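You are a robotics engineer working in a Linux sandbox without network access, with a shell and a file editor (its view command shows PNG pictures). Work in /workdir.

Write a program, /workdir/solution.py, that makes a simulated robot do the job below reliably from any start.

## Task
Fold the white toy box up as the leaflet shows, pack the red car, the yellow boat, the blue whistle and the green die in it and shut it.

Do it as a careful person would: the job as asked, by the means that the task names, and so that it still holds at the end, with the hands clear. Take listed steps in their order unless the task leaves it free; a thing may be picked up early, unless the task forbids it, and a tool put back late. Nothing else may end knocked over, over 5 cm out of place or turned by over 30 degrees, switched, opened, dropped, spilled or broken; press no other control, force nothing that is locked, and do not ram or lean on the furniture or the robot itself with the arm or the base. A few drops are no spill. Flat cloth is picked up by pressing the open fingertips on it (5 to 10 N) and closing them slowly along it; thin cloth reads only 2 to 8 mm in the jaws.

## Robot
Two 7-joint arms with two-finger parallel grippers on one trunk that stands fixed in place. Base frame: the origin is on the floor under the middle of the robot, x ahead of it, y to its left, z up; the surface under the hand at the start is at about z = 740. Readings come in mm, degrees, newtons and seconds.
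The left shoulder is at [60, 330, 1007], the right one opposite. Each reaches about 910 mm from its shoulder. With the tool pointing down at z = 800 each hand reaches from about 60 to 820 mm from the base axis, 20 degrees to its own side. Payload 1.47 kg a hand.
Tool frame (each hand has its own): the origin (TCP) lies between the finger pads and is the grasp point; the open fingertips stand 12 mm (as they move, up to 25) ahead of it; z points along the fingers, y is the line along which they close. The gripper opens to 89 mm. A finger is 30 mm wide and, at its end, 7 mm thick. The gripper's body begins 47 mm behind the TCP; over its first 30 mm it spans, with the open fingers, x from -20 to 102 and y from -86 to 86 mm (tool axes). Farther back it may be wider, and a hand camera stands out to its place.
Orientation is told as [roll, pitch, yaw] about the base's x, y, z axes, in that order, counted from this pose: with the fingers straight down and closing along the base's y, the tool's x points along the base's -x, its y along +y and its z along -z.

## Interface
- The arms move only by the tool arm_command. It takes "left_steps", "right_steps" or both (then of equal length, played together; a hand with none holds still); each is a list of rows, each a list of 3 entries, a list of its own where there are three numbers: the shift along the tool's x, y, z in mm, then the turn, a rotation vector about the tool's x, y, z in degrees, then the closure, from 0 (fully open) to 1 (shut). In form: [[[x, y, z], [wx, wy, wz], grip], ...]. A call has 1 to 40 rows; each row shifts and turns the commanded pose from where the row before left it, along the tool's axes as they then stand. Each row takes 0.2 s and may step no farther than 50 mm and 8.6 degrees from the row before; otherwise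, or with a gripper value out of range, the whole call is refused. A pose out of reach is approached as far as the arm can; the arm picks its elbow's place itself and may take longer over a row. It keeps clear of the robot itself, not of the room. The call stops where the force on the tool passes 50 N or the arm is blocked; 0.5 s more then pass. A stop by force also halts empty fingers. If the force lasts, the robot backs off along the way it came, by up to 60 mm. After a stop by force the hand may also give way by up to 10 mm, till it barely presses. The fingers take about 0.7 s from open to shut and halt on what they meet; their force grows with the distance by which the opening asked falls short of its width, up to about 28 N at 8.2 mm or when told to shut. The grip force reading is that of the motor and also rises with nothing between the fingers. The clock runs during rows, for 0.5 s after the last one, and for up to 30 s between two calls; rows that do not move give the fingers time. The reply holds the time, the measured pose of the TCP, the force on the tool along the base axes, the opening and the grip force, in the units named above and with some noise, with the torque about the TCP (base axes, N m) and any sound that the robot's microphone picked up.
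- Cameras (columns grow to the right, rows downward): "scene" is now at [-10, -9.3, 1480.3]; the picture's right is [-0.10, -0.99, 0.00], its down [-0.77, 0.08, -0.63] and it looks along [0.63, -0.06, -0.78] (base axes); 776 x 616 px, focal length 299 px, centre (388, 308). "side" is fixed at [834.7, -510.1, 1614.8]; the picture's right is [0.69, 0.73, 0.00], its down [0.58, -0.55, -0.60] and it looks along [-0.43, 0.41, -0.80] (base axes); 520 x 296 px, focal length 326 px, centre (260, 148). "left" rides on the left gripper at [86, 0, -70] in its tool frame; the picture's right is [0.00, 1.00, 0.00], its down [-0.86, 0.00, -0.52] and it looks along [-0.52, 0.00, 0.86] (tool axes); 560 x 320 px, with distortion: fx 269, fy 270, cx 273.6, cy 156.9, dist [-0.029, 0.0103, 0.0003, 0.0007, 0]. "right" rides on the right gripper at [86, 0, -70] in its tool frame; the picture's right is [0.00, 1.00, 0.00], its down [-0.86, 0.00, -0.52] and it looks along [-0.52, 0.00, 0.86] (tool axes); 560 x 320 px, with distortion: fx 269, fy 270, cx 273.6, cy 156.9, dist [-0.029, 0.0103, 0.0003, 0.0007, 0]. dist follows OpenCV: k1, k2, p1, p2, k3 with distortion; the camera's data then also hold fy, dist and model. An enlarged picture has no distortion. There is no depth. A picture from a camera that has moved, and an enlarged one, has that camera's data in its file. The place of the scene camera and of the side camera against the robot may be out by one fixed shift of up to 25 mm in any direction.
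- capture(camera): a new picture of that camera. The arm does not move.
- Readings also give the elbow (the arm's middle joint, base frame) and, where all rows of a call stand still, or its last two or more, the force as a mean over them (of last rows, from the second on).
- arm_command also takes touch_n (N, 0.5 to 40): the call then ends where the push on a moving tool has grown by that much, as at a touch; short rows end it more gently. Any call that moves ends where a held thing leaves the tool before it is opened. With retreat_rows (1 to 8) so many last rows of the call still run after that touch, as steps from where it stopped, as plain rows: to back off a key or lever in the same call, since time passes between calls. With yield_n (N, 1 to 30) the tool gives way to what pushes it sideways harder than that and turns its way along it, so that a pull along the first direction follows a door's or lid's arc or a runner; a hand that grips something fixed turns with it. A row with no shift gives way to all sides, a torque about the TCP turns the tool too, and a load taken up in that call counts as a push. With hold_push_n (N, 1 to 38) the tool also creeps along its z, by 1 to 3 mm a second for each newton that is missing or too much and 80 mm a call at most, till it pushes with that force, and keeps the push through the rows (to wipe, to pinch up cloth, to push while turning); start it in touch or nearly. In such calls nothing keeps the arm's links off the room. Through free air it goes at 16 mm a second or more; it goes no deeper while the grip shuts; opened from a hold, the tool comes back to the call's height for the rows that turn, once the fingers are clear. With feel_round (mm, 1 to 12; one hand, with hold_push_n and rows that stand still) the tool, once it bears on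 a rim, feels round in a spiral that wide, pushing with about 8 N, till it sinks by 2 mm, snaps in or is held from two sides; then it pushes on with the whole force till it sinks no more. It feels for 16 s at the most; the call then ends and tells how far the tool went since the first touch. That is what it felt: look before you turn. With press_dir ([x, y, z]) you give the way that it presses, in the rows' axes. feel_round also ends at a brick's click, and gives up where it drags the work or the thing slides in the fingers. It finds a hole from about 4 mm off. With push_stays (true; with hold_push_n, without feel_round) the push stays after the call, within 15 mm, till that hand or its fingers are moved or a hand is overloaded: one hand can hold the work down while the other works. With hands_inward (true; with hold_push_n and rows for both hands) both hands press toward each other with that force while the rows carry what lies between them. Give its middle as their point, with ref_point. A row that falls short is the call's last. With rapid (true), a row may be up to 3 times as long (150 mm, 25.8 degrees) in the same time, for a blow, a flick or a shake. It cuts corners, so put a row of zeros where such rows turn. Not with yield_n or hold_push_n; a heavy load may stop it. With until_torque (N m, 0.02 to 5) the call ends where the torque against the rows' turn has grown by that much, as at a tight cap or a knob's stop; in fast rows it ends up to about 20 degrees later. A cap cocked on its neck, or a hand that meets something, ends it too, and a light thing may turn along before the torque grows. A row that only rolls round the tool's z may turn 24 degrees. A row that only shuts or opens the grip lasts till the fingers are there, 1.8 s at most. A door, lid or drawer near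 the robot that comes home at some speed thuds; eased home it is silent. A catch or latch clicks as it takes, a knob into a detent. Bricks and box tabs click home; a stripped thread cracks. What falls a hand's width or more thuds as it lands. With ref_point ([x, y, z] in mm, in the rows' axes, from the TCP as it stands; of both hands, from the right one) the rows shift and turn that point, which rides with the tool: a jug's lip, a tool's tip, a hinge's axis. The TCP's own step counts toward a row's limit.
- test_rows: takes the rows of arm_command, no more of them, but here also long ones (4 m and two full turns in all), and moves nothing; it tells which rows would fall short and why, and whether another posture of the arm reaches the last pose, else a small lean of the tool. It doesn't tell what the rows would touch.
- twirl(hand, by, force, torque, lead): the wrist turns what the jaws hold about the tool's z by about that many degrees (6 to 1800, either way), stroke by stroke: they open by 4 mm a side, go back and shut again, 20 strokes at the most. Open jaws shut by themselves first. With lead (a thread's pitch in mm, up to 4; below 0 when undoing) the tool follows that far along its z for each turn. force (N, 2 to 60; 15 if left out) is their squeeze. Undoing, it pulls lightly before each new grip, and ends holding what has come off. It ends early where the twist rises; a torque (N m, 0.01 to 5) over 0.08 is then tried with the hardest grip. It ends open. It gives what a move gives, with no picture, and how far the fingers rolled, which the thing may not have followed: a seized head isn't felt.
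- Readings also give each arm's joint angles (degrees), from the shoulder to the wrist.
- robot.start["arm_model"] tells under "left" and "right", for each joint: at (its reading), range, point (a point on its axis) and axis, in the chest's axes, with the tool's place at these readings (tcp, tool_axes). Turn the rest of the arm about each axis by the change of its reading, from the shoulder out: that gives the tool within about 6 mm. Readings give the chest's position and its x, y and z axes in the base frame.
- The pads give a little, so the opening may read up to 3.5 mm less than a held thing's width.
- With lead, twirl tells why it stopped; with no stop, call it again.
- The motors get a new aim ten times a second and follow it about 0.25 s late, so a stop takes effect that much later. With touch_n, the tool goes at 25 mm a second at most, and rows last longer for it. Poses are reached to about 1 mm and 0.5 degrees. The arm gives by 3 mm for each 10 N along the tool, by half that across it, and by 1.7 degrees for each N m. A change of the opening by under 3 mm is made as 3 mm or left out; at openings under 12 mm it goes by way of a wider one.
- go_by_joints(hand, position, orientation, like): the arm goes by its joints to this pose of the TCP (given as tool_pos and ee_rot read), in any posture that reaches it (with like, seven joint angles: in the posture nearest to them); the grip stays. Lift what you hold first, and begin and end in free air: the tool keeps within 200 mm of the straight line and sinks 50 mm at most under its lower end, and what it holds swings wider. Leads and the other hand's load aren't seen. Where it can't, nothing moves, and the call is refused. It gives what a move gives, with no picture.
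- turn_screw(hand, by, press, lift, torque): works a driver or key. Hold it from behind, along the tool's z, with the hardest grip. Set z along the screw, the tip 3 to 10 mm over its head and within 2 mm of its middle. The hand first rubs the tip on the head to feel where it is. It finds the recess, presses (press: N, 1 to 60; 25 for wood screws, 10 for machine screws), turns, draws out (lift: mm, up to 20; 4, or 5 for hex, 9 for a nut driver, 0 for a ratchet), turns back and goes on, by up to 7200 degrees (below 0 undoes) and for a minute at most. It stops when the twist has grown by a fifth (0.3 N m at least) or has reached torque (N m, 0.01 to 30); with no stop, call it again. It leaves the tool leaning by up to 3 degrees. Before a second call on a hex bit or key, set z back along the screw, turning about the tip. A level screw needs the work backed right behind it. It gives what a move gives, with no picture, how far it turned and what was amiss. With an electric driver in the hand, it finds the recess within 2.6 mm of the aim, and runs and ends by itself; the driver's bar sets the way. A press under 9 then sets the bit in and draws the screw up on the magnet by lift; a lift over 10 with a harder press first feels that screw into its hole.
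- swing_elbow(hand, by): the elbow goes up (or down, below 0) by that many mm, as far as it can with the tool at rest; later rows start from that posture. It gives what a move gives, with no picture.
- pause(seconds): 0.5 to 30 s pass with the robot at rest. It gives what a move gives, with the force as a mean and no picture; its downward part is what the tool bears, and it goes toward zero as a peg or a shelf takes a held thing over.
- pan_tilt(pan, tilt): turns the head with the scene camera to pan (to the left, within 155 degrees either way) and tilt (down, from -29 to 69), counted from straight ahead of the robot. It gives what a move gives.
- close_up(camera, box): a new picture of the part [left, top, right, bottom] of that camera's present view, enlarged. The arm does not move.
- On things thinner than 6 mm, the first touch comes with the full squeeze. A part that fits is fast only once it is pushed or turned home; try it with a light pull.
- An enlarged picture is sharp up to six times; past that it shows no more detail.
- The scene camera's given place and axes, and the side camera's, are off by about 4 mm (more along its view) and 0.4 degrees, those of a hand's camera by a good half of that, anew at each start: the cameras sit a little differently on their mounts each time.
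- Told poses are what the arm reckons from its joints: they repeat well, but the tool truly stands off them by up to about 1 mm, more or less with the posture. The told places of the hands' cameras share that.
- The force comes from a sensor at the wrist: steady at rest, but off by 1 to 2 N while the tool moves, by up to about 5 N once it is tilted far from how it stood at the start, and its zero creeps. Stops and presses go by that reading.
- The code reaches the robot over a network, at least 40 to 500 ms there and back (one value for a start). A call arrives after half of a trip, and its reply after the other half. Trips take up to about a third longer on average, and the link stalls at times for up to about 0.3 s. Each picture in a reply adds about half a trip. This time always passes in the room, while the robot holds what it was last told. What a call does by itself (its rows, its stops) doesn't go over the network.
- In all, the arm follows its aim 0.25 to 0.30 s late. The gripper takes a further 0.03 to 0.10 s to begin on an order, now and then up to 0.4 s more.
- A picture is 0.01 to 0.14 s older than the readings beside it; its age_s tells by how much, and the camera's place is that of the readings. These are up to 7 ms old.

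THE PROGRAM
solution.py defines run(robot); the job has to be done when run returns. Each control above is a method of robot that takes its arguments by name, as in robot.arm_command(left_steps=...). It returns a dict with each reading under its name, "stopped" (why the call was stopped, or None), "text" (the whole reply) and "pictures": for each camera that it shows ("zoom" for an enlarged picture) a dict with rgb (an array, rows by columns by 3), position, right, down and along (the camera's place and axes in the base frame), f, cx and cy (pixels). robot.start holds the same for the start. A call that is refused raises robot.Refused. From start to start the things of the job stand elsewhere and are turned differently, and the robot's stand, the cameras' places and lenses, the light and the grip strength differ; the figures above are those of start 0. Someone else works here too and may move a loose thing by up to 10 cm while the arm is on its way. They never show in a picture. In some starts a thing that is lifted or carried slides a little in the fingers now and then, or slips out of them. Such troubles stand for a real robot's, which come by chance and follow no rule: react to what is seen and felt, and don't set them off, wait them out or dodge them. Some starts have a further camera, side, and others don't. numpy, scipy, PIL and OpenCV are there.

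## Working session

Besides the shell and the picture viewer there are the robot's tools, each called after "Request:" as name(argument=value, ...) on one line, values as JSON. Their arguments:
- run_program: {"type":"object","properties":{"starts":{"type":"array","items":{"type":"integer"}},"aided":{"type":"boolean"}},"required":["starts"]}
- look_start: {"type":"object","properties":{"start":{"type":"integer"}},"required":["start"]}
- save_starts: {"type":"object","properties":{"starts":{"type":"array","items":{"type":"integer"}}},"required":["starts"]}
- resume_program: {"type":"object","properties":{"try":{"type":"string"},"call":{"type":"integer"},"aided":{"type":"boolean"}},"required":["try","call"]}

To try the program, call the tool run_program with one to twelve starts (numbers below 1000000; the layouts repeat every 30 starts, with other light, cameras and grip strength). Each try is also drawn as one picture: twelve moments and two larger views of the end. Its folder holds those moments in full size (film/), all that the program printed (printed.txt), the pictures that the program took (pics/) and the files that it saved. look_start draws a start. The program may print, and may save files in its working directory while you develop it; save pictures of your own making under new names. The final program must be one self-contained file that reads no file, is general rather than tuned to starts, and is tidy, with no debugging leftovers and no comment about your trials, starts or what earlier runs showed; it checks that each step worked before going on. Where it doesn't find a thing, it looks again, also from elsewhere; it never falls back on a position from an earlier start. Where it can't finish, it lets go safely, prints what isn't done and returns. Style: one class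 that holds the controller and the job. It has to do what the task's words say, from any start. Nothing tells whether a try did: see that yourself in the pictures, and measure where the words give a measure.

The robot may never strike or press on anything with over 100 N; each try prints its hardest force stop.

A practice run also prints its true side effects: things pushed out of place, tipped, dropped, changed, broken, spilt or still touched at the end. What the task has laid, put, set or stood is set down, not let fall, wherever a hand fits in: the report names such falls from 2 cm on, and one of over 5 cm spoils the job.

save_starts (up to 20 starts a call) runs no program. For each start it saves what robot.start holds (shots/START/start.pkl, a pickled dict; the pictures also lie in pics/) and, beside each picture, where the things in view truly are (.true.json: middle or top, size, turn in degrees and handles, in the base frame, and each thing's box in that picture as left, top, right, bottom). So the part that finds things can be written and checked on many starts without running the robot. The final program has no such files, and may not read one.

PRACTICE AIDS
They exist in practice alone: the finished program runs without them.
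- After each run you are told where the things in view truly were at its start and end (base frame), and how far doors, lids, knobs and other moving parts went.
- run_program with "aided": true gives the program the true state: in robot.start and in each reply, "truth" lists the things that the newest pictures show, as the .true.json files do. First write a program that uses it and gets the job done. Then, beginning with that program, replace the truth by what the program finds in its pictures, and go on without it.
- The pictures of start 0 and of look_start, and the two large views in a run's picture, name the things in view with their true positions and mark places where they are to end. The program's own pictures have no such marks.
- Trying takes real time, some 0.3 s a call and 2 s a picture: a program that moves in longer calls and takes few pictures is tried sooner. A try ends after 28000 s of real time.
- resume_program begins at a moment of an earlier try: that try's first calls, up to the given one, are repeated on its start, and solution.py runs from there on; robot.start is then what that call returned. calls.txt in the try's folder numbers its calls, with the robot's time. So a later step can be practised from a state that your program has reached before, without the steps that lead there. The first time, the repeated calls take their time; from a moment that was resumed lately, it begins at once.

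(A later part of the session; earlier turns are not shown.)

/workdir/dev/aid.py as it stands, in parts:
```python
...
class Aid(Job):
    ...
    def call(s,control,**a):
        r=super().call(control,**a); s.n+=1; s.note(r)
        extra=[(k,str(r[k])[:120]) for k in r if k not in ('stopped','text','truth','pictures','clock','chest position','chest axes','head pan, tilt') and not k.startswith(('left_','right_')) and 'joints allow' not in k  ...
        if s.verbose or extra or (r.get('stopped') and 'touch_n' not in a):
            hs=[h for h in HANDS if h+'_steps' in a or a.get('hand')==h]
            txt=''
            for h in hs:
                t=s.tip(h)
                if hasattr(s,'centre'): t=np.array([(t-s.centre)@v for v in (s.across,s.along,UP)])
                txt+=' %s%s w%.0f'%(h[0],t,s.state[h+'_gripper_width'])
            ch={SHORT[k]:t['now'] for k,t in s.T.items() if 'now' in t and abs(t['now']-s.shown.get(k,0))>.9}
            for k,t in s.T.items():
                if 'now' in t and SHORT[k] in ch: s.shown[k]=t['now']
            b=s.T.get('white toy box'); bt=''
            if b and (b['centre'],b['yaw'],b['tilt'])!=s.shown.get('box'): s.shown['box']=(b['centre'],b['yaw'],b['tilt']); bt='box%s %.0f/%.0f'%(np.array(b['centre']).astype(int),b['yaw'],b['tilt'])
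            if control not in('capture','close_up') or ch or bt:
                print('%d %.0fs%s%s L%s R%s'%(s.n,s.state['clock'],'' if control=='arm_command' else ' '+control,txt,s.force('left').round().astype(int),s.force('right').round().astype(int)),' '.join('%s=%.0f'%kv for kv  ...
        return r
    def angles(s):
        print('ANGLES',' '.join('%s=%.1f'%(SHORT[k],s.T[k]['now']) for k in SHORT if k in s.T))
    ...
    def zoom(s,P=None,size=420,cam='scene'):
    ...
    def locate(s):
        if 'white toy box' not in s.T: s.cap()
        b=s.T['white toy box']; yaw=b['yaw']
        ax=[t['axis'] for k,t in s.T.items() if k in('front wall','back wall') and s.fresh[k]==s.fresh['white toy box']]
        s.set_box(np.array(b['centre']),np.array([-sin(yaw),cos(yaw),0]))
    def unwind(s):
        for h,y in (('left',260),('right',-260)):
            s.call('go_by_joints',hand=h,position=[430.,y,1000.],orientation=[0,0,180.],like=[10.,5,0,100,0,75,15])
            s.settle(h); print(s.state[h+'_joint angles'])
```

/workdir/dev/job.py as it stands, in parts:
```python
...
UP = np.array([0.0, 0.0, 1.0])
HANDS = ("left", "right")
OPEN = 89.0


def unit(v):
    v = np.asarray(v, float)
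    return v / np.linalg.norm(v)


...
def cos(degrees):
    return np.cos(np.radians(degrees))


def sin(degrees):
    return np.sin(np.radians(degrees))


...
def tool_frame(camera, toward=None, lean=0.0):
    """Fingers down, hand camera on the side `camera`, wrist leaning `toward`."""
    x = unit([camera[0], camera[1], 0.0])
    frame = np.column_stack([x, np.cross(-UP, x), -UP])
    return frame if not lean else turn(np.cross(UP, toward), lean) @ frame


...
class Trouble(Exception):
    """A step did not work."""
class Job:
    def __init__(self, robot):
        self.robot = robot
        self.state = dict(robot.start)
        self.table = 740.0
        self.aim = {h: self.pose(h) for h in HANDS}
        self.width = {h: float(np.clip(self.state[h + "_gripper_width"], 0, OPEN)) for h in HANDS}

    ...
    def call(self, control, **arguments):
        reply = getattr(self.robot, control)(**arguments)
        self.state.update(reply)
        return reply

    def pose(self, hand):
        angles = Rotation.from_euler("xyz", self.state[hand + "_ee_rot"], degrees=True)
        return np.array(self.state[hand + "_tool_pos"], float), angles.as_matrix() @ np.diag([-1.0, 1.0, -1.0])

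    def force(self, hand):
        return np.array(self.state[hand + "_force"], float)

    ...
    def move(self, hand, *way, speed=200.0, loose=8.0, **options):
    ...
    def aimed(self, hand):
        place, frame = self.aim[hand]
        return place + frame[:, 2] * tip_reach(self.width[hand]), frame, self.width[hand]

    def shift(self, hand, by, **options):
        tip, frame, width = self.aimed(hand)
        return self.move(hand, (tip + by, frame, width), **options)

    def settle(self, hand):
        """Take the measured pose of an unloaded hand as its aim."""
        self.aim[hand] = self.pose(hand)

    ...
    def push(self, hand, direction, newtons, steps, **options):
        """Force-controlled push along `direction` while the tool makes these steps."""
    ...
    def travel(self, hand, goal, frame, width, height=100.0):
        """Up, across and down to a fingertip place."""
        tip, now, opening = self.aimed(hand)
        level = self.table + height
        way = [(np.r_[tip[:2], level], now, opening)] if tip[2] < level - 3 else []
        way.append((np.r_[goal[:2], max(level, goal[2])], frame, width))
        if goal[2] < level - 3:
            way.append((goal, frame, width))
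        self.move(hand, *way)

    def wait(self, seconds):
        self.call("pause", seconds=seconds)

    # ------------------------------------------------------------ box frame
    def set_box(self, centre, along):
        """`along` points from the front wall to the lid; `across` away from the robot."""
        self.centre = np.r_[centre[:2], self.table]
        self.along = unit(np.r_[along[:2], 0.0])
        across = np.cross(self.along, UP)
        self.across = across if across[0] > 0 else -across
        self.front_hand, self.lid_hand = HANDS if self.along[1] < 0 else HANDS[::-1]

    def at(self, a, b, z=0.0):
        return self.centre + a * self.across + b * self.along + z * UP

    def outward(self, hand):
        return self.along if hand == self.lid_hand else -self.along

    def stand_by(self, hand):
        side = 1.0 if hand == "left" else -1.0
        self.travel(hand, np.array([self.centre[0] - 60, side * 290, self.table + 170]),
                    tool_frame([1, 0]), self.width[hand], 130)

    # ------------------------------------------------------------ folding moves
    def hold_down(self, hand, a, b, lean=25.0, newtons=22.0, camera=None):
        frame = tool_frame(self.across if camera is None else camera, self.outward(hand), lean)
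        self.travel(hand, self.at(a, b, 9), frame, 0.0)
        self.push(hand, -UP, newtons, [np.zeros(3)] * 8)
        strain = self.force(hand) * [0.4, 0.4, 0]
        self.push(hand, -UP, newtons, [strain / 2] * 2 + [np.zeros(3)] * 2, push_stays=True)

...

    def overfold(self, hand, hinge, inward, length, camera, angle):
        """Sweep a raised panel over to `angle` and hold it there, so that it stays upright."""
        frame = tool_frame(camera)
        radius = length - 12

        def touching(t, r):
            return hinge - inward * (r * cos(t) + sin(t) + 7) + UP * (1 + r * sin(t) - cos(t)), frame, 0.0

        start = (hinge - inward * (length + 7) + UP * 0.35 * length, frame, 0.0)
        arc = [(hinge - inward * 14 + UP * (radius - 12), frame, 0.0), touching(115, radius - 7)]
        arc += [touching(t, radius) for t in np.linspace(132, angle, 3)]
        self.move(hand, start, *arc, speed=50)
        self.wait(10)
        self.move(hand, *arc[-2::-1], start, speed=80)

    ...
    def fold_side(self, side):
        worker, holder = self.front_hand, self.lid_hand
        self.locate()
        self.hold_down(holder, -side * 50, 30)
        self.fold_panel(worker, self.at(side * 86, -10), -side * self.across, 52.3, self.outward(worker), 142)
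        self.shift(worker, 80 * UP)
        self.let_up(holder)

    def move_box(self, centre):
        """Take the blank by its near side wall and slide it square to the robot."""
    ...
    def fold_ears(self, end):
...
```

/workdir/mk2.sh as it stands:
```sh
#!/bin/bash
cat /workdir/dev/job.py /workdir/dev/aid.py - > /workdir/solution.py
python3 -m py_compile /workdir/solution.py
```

```bash
cd /workdir
python3 - <<'EOF'
s=open('dev/job.py').read()
a=s.index("    def hold_down("); b=s.index("    def overfold(")
s=s[:a]+'''    def yielding(self, hand, place):
        """The shift of the aim that adds one newton of downward push, and no sideways one."""
        arm = place - SHOULDER[hand]
        reach = np.linalg.norm(arm[:2])
        return -UP * 0.15 + 1.5e-6 * reach * (arm[2] * np.r_[arm[:2], 0] / reach - reach * UP)

    def press(self, hand, newtons):
        """Press straight down from just above a surface; returns the shift of the aim."""
        idle, tip = self.force(hand)[2], self.aimed(hand)[0]
        step = self.yielding(hand, tip)
        self.move(hand, (tip - 3 * UP, *self.aimed(hand)[1:]),
                  (tip - 3 * UP + step * newtons * 0.9, *self.aimed(hand)[1:]), speed=30, loose=30)
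        for _ in range(2):
            missing = newtons - (self.force(hand)[2] - idle)
            if abs(missing) > 0.2 * newtons:
                self.shift(hand, step * np.clip(missing, -8, 8), speed=30, loose=30)
        return self.aimed(hand)[0] - tip

    def hold_down(self, hand, a, b, lean=25.0, newtons=22.0, camera=None):
        frame = tool_frame(self.across if camera is None else camera, self.outward(hand), lean)
        self.travel(hand, self.at(a, b, 5 + 7 * sin(lean)), frame, 0.0)
        self.pressed[hand] = self.press(hand, newtons)

    def let_up(self, hand):
        tip, frame, width = self.aimed(hand)
        tip = tip - self.pressed.pop(hand)
        self.move(hand, (tip, frame, width), (tip + 10 * UP, frame, width), speed=60)

    def pry(self, hand, crease, inward, length, camera):
        """Raise a flat panel by pushing on its free edge till it buckles up. Returns the felt crease."""
        frame = tool_frame(camera)
        edge = crease - inward * length
        self.travel(hand, edge - inward * 13 + 3 * UP, frame, 0.0)
        if inward[0] > 0.7:
            self.shift(hand, -3.7 * UP, speed=10)
        else:
            self.press(hand, 12)
        self.push(hand, inward, 10, [np.zeros(3)] * 8)
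        felt = self.tip(hand)
        for _ in range(4):
            self.push(hand, inward, 10, [1.0 * UP] * 9)
            if self.tip(hand)[2] > self.table + 5:
                break
        if (self.tip(hand) - felt) @ inward > 10:
            raise Trouble("the panel slipped off the finger")
        heights = np.linspace(self.tip(hand)[2] - self.table, 0.68 * length, 13)
        runs = -np.sqrt(length ** 2 - heights ** 2)
        self.push(hand, inward, 10, [dz * UP + dx * inward for dz, dx in zip(np.diff(heights), np.diff(runs))])
        tip = self.tip(hand)
        angle = np.degrees(np.arcsin(min((tip[2] - self.table) / length, 1)))
        hinge = np.r_[(tip + inward * (7 + length * cos(angle)))[:2], self.table]
        self.move(hand, *[(hinge - inward * (7 + length * cos(t)) + UP * (length * sin(t) - 4), frame, 0.0)
                          for t in (58, 70, 82, 94, 104)], speed=50, loose=15)
        self.move(hand, (hinge - inward * (0.45 * length + 7) + UP * (length - 8), frame, 0.0),
                  (hinge - inward * (length + 7) + UP * 0.65 * length, frame, 0.0), speed=100, loose=15)
        self.settle(hand)
        return hinge

'''+s[b:]
s=s.replace('''OPEN = 89.0
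''','''OPEN = 89.0
SHOULDER = {"left": np.array([60.0, 330.0, 1007.0]), "right": np.array([60.0, -330.0, 1007.0])}
''')
s=s.replace("        self.table = 740.0\n","        self.table = 740.0\n        self.pressed = {}\n")
s=s.replace('''            way.append((goal, frame, width))
        self.move(hand, *way)
''','''            way.append((goal, frame, width))
        self.tuck_elbow(hand)
        self.move(hand, *way)

    def elbow_out(self, hand):
        """How far the elbow stands outside the upright plane through shoulder and wrist."""
        place, frame = self.pose(hand)
        normal = unit(np.cross(UP, place - 250 * frame[:, 2] - SHOULDER[hand]))
        return (np.array(self.state[hand + "_elbow"]) - SHOULDER[hand]) @ normal * (1 if hand == "left" else -1)

    def tuck_elbow(self, hand):
        if abs(self.elbow_out(hand)) > 50:
            self.call("swing_elbow", hand=hand, by=150)
            self.settle(hand)
''')
s=s.replace('''        self.move(hand, start, *arc, speed=50)
        self.wait(10)
''','''        self.move(hand, start, *arc, speed=60)
        self.shift(hand, arc[-1][0] - self.tip(hand), speed=20)
        self.wait(8)
''')
open('dev/job.py','w').write(s)
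s=open('dev/aid.py').read()
s=s.replace("txt+=' %s%s w%.0f'%(h[0],t,s.state[h+'_gripper_width'])","txt+=' %s%s w%.0f e%.0f'%(h[0],t,s.state[h+'_gripper_width'],s.elbow_out(h))")
open('dev/aid.py','w').write(s)
EOF
cat > last.sh <<'EOF'
#!/bin/bash
# last.sh [from] [to]: printed output of the newest run
d=$(ls -d /workdir/runs/* | tail -1); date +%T; echo $d; sed -n "${1:-1},${2:-400}p" $d/printed.txt | cut -c1-230
EOF
chmod +x last.sh
./mk2.sh <<'EOF'
import io,contextlib
def run(robot):
    j=Aid(robot); j.locate(); j.unwind()
    j.fold_side(-1); j.stand_by(j.lid_hand)
    j.move_box(np.array([525,85.]))
    j.fold_side(1); j.zoom()
    j.fold_ears(-1); j.zoom()
    j.fold_ears(1); j.zoom(); j.angles()
EOF
cat >> dev/aid.py <<'EOF'


def staged(robot,body):
    """dev: log to a file so that the reply stays short"""
    import contextlib,traceback
    with open('log.txt','w') as f, contextlib.redirect_stdout(f):
        j=Aid(robot)
        try: body(j)
        except Exception:
            print(traceback.format_exc()[-500:])
            try: j.zoom()
            except Exception: pass
        j.angles()
    print(''.join(open('log.txt').readlines()[-2:]))
def run(robot): staged(robot,body)
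EOF
sed -i 's#\$d/printed.txt#$d/log.txt#' last.sh
./mk2.sh <<'EOF'
def body(j):
    j.locate(); j.unwind()
    j.fold_side(-1); j.stand_by(j.lid_hand)
    j.move_box(np.array([525,85.]))
    j.fold_side(1); j.zoom()
    j.fold_ears(-1); j.zoom()
    j.fold_ears(1); j.zoom()
EOF
```

```text
(no output)
```

Request:
run_program(starts=[1], aided=true)

```text
start 1: the program ran to its end; ended at 26 s after 10 calls; force stops 0; side effects: order box is still touched; picture: runs/021_start1/film.png
truly, at the start (base frame, mm): white toy box middle [557.0, 73.0, 741.0], turned 179.0 degrees; red car middle [514.0, 417.0, 749.0], turned -73.0 degrees; white toy box inside top [557.0, 72.0, 742.0], turned 179.0 degrees; yellow boat middle [820.0, -345.0, 750.0], turned -41.0 degrees; blue whistle middle [647.0, -408.0, 748.0], turned -94.0 degrees; green die middle [678.0, 366.0, 750.0], turned 95.0 degrees; white toy box inner wall middle [561.0, 227.0, 741.0], turned to -0.0 degrees (shut 90.0, open 0.0); white toy box right front ear middle [448.0, 174.0, 741.0], turned to -0.0 degrees (shut 90.0, open 0.0); white toy box wall top middle [560.0, 199.0, 741.0], turned to -0.0 degrees (shut 90.0, open 0.0); white toy box front wall middle [559.0, 171.0, 741.0], turned to -0.0 degrees (shut 90.0, open 0.0); white toy box right lid wing middle [450.0, -121.0, 741.0], turned to 0.0 degrees (shut 90.0, open 0.0); white toy box lid flap middle [550.0, -210.0, 741.0], turned to 0.0 degrees (shut 90.0, open 0.0); white toy box right side middle [445.0, 75.0, 741.0], turned to -0.0 degrees (shut 90.0, open 0.0); white toy box left front ear middle [671.0, 169.0, 741.0], turned to -0.0 degrees (shut 90.0, open 0.0); white toy box lid middle [552.0, -120.0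, 741.0], turned to 0.0 degrees (shut 90.0, open 0.0); white toy box right back ear middle [443.0, -22.0, 741.0], turned to 0.0 degrees (shut 90.0, open 0.0)
truly, at the end (base frame, mm): white toy box middle [557.0, 73.0, 741.0], turned 179.0 degrees; red car middle [514.0, 417.0, 749.0], turned -73.0 degrees; white toy box inside top [557.0, 72.0, 742.0], turned 179.0 degrees; yellow boat middle [820.0, -345.0, 750.0], turned -41.0 degrees; blue whistle middle [647.0, -408.0, 748.0], turned -94.0 degrees; green die middle [678.0, 366.0, 750.0], turned 95.0 degrees; white toy box right side middle [445.0, 75.0, 741.0], turned to 0.0 degrees (shut 90.0, open 0.0); white toy box left side middle [669.0, 70.0, 741.0], turned to 0.1 degrees (shut 90.0, open 0.0); white toy box back wall middle [555.0, -25.0, 741.0], turned to 0.1 degrees (shut 90.0, open 0.0); white toy box left back ear middle [667.0, -27.0, 741.0], turned to 0.1 degrees (shut 90.0, open 0.0); white toy box right front ear middle [448.0, 174.0, 741.0], turned to -0.0 degrees (shut 90.0, open 0.0); white toy box right back ear middle [443.0, -22.0, 741.0], turned to 0.1 degrees (shut 90.0, open 0.0); white toy box front wall middle [560.0, 171.0, 741.0], turned to -0.0 degrees (shut 90.0, open 0.0); white toy box left front ear middle [671.0, 169.0, 741.0], turned to -0.0 degrees (shut 90.0, open 0.0); white toy box lid middle [553.0, -120.0, 741.0], turned to -0.1 degrees (shut 90.0, open 0.0); white toy box left lid wing middle [655.0, -126.0, 741.0], turned to 0.0 degrees (shut 90.0, open 0.0)
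truly, parts that move: white toy box inner wall turns from 90 (shut) to 0 (open) degrees: -0 at the start, -0 to -0 on the way, -0 at the end; white toy box right front ear turns from 90 (shut) to 0 (open) degrees: -0 at the start, -0 to -0 on the way, -0 at the end; white toy box wall top turns from 90 (shut) to 0 (open) degrees: -0 at the start, -0 to -0 on the way, -0 at the end; white toy box front wall turns from 90 (shut) to 0 (open) degrees: -0 at the start, -0 to -0 on the way, -0 at the end; white toy box right lid wing turns from 90 (shut) to 0 (open) degrees: 0 at the start, 0 to 0 on the way, 0 at the end; white toy box lid flap turns from 90 (shut) to 0 (open) degrees: 0 at the start, 0 to 0 on the way, 0 at the end; white toy box right side turns from 90 (shut) to 0 (open) degrees: -0 at the start, -0 to -0 on the way, 0 at the end; white toy box left front ear turns from 90 (shut) to 0 (open) degrees: -0 at the start, -0 to -0 on the way, -0 at the end

ANGLES Rs=0.0 Ls=0.1 fw=-0.0 top=-0.0 in=-0.0 bw=0.1 lid=-0.1 flap=0.0 Lw=0.0 Rw=0.0 Lfe=-0.0 Rfe=-0.0 Lbe=0.1 Rbe=0.1
```

```bash
cd /workdir && ./last.sh
```

```text
09:19:27
/workdir/runs/021_start1
1 5s go_by_joints l[-130.7 -184.5  249.5] w89 e-4 L[0 0 0] R[0 0 0]  box[557  73 741] 179/0  
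[8.0, -19.5, 2.4, 131.1, 1.0, 68.1, 9.8]
2 8s go_by_joints r[-121.4  335.9  248.6] w89 e-1 L[0 0 0] R[1 0 0]    
[10.3, -18.9, 0.4, 130.6, 0.1, 68.6, 10.4]
3 12s r[51.9 29.   9.7] w0 e16 L[0 0 0] R[1 0 0]    
4 14s r[51.2 30.   2.9] w0 e17 L[0 0 0] R[ 0 -1 14]    
5 15s r[51.3 30.   2.6] w0 e18 L[0 0 0] R[-2 -1 21]    
6 19s l[-152.6  -10.4    2.6] w0 e31 L[0 0 0] R[-2 -1 21]    
7 20s l[-153.7  -10.8   -1.1] w0 e32 L[-4  0  2] R[-2 -1 21]    
8 23s l[-153.6  -10.8   -1.3] w0 e33 L[-10   0   5] R[-1 -1 20]    
9 26s l[-135.2  -10.9    7.7] w0 e32 L[0 0 0] R[-2 -2 21]    
lution.py", line 274, in fold_side
    self.fold_panel(worker, self.at(side * 86, -10), -side * self.across, 52.3, self.outward(worker), 142)
    ~~~~~~~~~~~~~~~^^^^^^^^^^^^^^^^^^^^^^^^^^^^^^^^^^^^^^^^^^^^^^^^^^^^^^^^^^^^^^^^^^^^^^^^^^^^^^^^^^^^^^^
  File "solution.py", line 267, in fold_panel
    hinge = self.pry(hand, crease, inward, length, camera)
  File "solution.py", line 236, in pry
    raise Trouble("the panel slipped off the finger")
<run_path>.Trouble: the panel slipped off the finger

ANGLES Rs=0.0 Ls=0.1 fw=-0.0 top=-0.0 in=-0.0 bw=0.1 lid=-0.1 flap=0.0 Lw=0.0 Rw=0.0 Lfe=-0.0 Rfe=-0.0 Lbe=0.1 Rbe=0.1
```

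```bash
cd /workdir && sed -i 's/edge - inward \* 13 + 3 \* UP/edge - inward * 10 + 3 * UP/' dev/job.py && ./mk2.sh <<'EOF'
def body(j):
    j.locate(); j.unwind()
    j.fold_side(-1); j.stand_by(j.lid_hand)
    j.move_box(np.array([520,85.]))
    j.fold_side(1); j.zoom()
    j.fold_ears(-1); j.zoom()
    j.fold_ears(1); j.zoom()
EOF
```

```text
(no output)
```

Request:
run_program(starts=[1], aided=true)

```text
start 1: the program ran to its end; ended at 89 s after 34 calls; force stops 0; side effects: order box is still touched; picture: runs/022_start1/film.png
truly, at the start (base frame, mm): white toy box middle [557.0, 73.0, 741.0], turned 179.0 degrees; red car middle [514.0, 417.0, 749.0], turned -73.0 degrees; white toy box inside top [557.0, 72.0, 742.0], turned 179.0 degrees; yellow boat middle [820.0, -345.0, 750.0], turned -41.0 degrees; blue whistle middle [647.0, -408.0, 748.0], turned -94.0 degrees; green die middle [678.0, 366.0, 750.0], turned 95.0 degrees; white toy box inner wall middle [561.0, 227.0, 741.0], turned to -0.0 degrees (shut 90.0, open 0.0); white toy box right front ear middle [448.0, 174.0, 741.0], turned to -0.0 degrees (shut 90.0, open 0.0); white toy box wall top middle [560.0, 199.0, 741.0], turned to -0.0 degrees (shut 90.0, open 0.0); white toy box front wall middle [559.0, 171.0, 741.0], turned to -0.0 degrees (shut 90.0, open 0.0); white toy box right lid wing middle [450.0, -121.0, 741.0], turned to 0.0 degrees (shut 90.0, open 0.0); white toy box lid flap middle [550.0, -210.0, 741.0], turned to 0.0 degrees (shut 90.0, open 0.0); white toy box right side middle [445.0, 75.0, 741.0], turned to -0.0 degrees (shut 90.0, open 0.0); white toy box left front ear middle [671.0, 169.0, 741.0], turned to -0.0 degrees (shut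 90.0, open 0.0); white toy box lid middle [552.0, -120.0, 741.0], turned to 0.0 degrees (shut 90.0, open 0.0); white toy box right back ear middle [443.0, -22.0, 741.0], turned to 0.0 degrees (shut 90.0, open 0.0)
truly, at the end (base frame, mm): white toy box middle [520.0, 84.0, 741.0], turned 180.0 degrees; red car middle [514.0, 417.0, 749.0], turned -73.0 degrees; white toy box inside top [520.0, 83.0, 742.0], turned 180.0 degrees; yellow boat middle [820.0, -345.0, 750.0], turned -41.0 degrees; blue whistle middle [647.0, -408.0, 748.0], turned -94.0 degrees; green die middle [678.0, 366.0, 750.0], turned 95.0 degrees; white toy box left side middle [632.0, 84.0, 741.0], turned to -0.0 degrees (shut 90.0, open 0.0); white toy box right side middle [431.0, 84.0, 767.0], turned to 82.8 degrees (shut 90.0, open 0.0); white toy box right back ear middle [430.0, -13.0, 766.0], turned to -0.9 degrees (shut 90.0, open 0.0); white toy box back wall middle [520.0, -14.0, 741.0], turned to 0.2 degrees (shut 90.0, open 0.0); white toy box left front ear middle [632.0, 183.0, 741.0], turned to 0.0 degrees (shut 90.0, open 0.0); white toy box left back ear middle [632.0, -14.0, 741.0], turned to 0.2 degrees (shut 90.0, open 0.0); white toy box front wall middle [521.0, 182.0, 741.0], turned to 0.0 degrees (shut 90.0, open 0.0); white toy box wall top middle [521.0, 211.0, 741.0], turned to -0.0 degrees (shut 90.0, open 0.0); white toy box right front ear middle [431.0, 183.0, 767.0], turned to -0.8 degrees (shut 90.0, open 0.0); white toy box lid middle [520.0, -109.0, 741.0], turned to -0.2 degrees (shut 90.0, open 0.0)
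truly, parts that move: white toy box inner wall turns from 90 (shut) to 0 (open) degrees: -0 at the start, -0 to -0 on the way, -0 at the end; white toy box right front ear turns from 90 (shut) to 0 (open) degrees: -0 at the start, -8.5 to -0 on the way, -0.8 at the end; white toy box wall top turns from 90 (shut) to 0 (open) degrees: -0 at the start, -0 to -0 on the way, -0 at the end; white toy box front wall turns from 90 (shut) to 0 (open) degrees: -0 at the start, -0 to -0 on the way, 0 at the end; white toy box right lid wing turns from 90 (shut) to 0 (open) degrees: 0 at the start, 0 to 0 on the way, 0 at the end; white toy box lid flap turns from 90 (shut) to 0 (open) degrees: 0 at the start, 0 to 0 on the way, 0 at the end; white toy box right side turns from 90 (shut) to 0 (open) degrees: -0 at the start, -0 to 141.9 on the way, 82.8 at the end; white toy box left front ear turns from 90 (shut) to 0 (open) degrees: -0 at the start, -0 to -0 on the way, 0 at the end

ANGLES Rs=82.8 Ls=-0.0 fw=0.0 top=-0.0 in=-0.0 bw=0.2 lid=-0.2 flap=0.0 Lw=0.0 Rw=0.0 Lfe=0.0 Rfe=-0.8 Lbe=0.2 Rbe=-0.9
```

```bash
cd /workdir && ./last.sh 5
```

```text
09:23:49
/workdir/runs/022_start1
3 12s r[50.  29.5  8.3] w0 e16 L[0 0 0] R[1 0 0]    
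4 14s r[49.6 30.4  2.8] w0 e17 L[0 0 0] R[-1 -1 16]    
5 15s r[49.6 30.3  2.7] w0 e18 L[0 0 0] R[-2 -1 21]    
6 20s l[-147.9  -10.1    3.7] w0 e31 L[0 0 0] R[-2 -2 22]    
7 22s l[-148.5  -10.1    0.1] w0 e32 L[0 0 2] R[-2 -2 21]    
8 24s l[-143.4  -10.2    0.1] w0 e34 L[-10   0   8] R[-1 -1 20]    
9 27s l[-140.7  -11.2    4.2] w0 e33 L[-9  2  0] R[ 2  0 19] Rs=4 box[559  73 741] 178/0  
10 30s l[-138.1  -11.2   13.4] w0 e30 L[-9  2  0] R[ 3  0 20] Rs=15 box[560  73 741] 178/0  
11 33s l[-122.6  -10.6   38.3] w0 e27 L[-6  2  3] R[ 3  0 20] Rs=48 box[561  73 741] 178/0  
12 36s l[-71.6 -10.3  46.8] w0 e32 L[-2  0  0] R[ 3  0 20] Rs=111   
13 37s l[-135.7  -10.1   34.7] w0 e23 L[0 0 0] R[ 3  0 20] Rs=55   
14 40s l[-56.4 -10.6  27.6] w0 e35 L[-2  0  3] R[ 3  0 20] Rfe=-3 Rs=140 Rbe=-3   
15 42s l[-55.9 -10.3  26.9] w0 e35 L[-2  0  3] R[ 3  0 20] Rfe=-7 Rs=142 Rbe=-7   
16 50s pause L[-2  0  2] R[ 3  0 20] Rfe=-8 Rbe=-8   
17 53s l[-140.1  -10.8   17.5] w0 e26 L[0 0 0] R[ 3  0 20] Rfe=-1 Rs=84 Rbe=-1   
18 55s l[-139.6  -10.3   98.4] w0 e3 L[0 0 0] R[ 3 -1 20]    
19 56s r[49.7 29.7 19. ] w0 e16 L[0 0 0] R[ 1 -1  0]  box[558  72 741] 178/0  
20 60s r[-54.1 363.  170.5] w0 e1 L[0 0 0] R[0 0 0]    
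21 62s l[-89.   -0.1  19.6] w36 e35 L[0 0 0] R[0 0 0]    
22 64s l[-88.9  -0.2  19.3] w2 e34 L[0 0 0] R[0 0 0] Rs=83   
23 66s l[-126.7   -8.5   19.9] w2 e27 L[0 0 0] R[0 0 0]  box[520  84 741] 180/0  
24 67s l[-126.8   -8.3   20.2] w36 e27 L[0 0 0] R[0 0 0]    
25 68s l[-127.5   -8.8   99.6] w36 e1 L[0 0 0] R[ 0 -1  0]    
26 72s r[-49.5  30.1   9. ] w0 e21 L[0 0 0] R[1 0 0]    
27 74s r[-50.   29.9   2.8] w0 e24 L[0 0 0] R[ 0  1 15]    
28 75s r[-50.   29.9   2.7] w0 e25 L[0 0 0] R[-1  0 21]    
29 79s l[148.3 -10.3   3.7] w0 e35 L[0 0 0] R[-1  0 22]    
30 80s l[147.9 -10.3  -0.3] w0 e35 L[-2  1 10] R[-1  0 21]    
31 83s l[137.3 -10.4   1.5] w0 e36 L[5 0 9] R[-1  0 21]    
32 85s l[116.2 -10.6   2.1] w0 e37 L[1 0 1] R[-1  0 21]    
33 88s l[ 79.4 -11.2  10.3] w0 e39 L[0 0 0] R[-1  0 21]    
lution.py", line 274, in fold_side
    self.fold_panel(worker, self.at(side * 86, -10), -side * self.across, 52.3, self.outward(worker), 142)
    ~~~~~~~~~~~~~~~^^^^^^^^^^^^^^^^^^^^^^^^^^^^^^^^^^^^^^^^^^^^^^^^^^^^^^^^^^^^^^^^^^^^^^^^^^^^^^^^^^^^^^^
  File "solution.py", line 267, in fold_panel
    hinge = self.pry(hand, crease, inward, length, camera)
  File "solution.py", line 236, in pry
    raise Trouble("the panel slipped off the finger")
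<run_path>.Trouble: the panel slipped off the finger

ANGLES Rs=82.8 Ls=-0.0 fw=0.0 top=-0.0 in=-0.0 bw=0.2 lid=-0.2 flap=0.0 Lw=0.0 Rw=0.0 Lfe=0.0 Rfe=-0.8 Lbe=0.2 Rbe=-0.9
```

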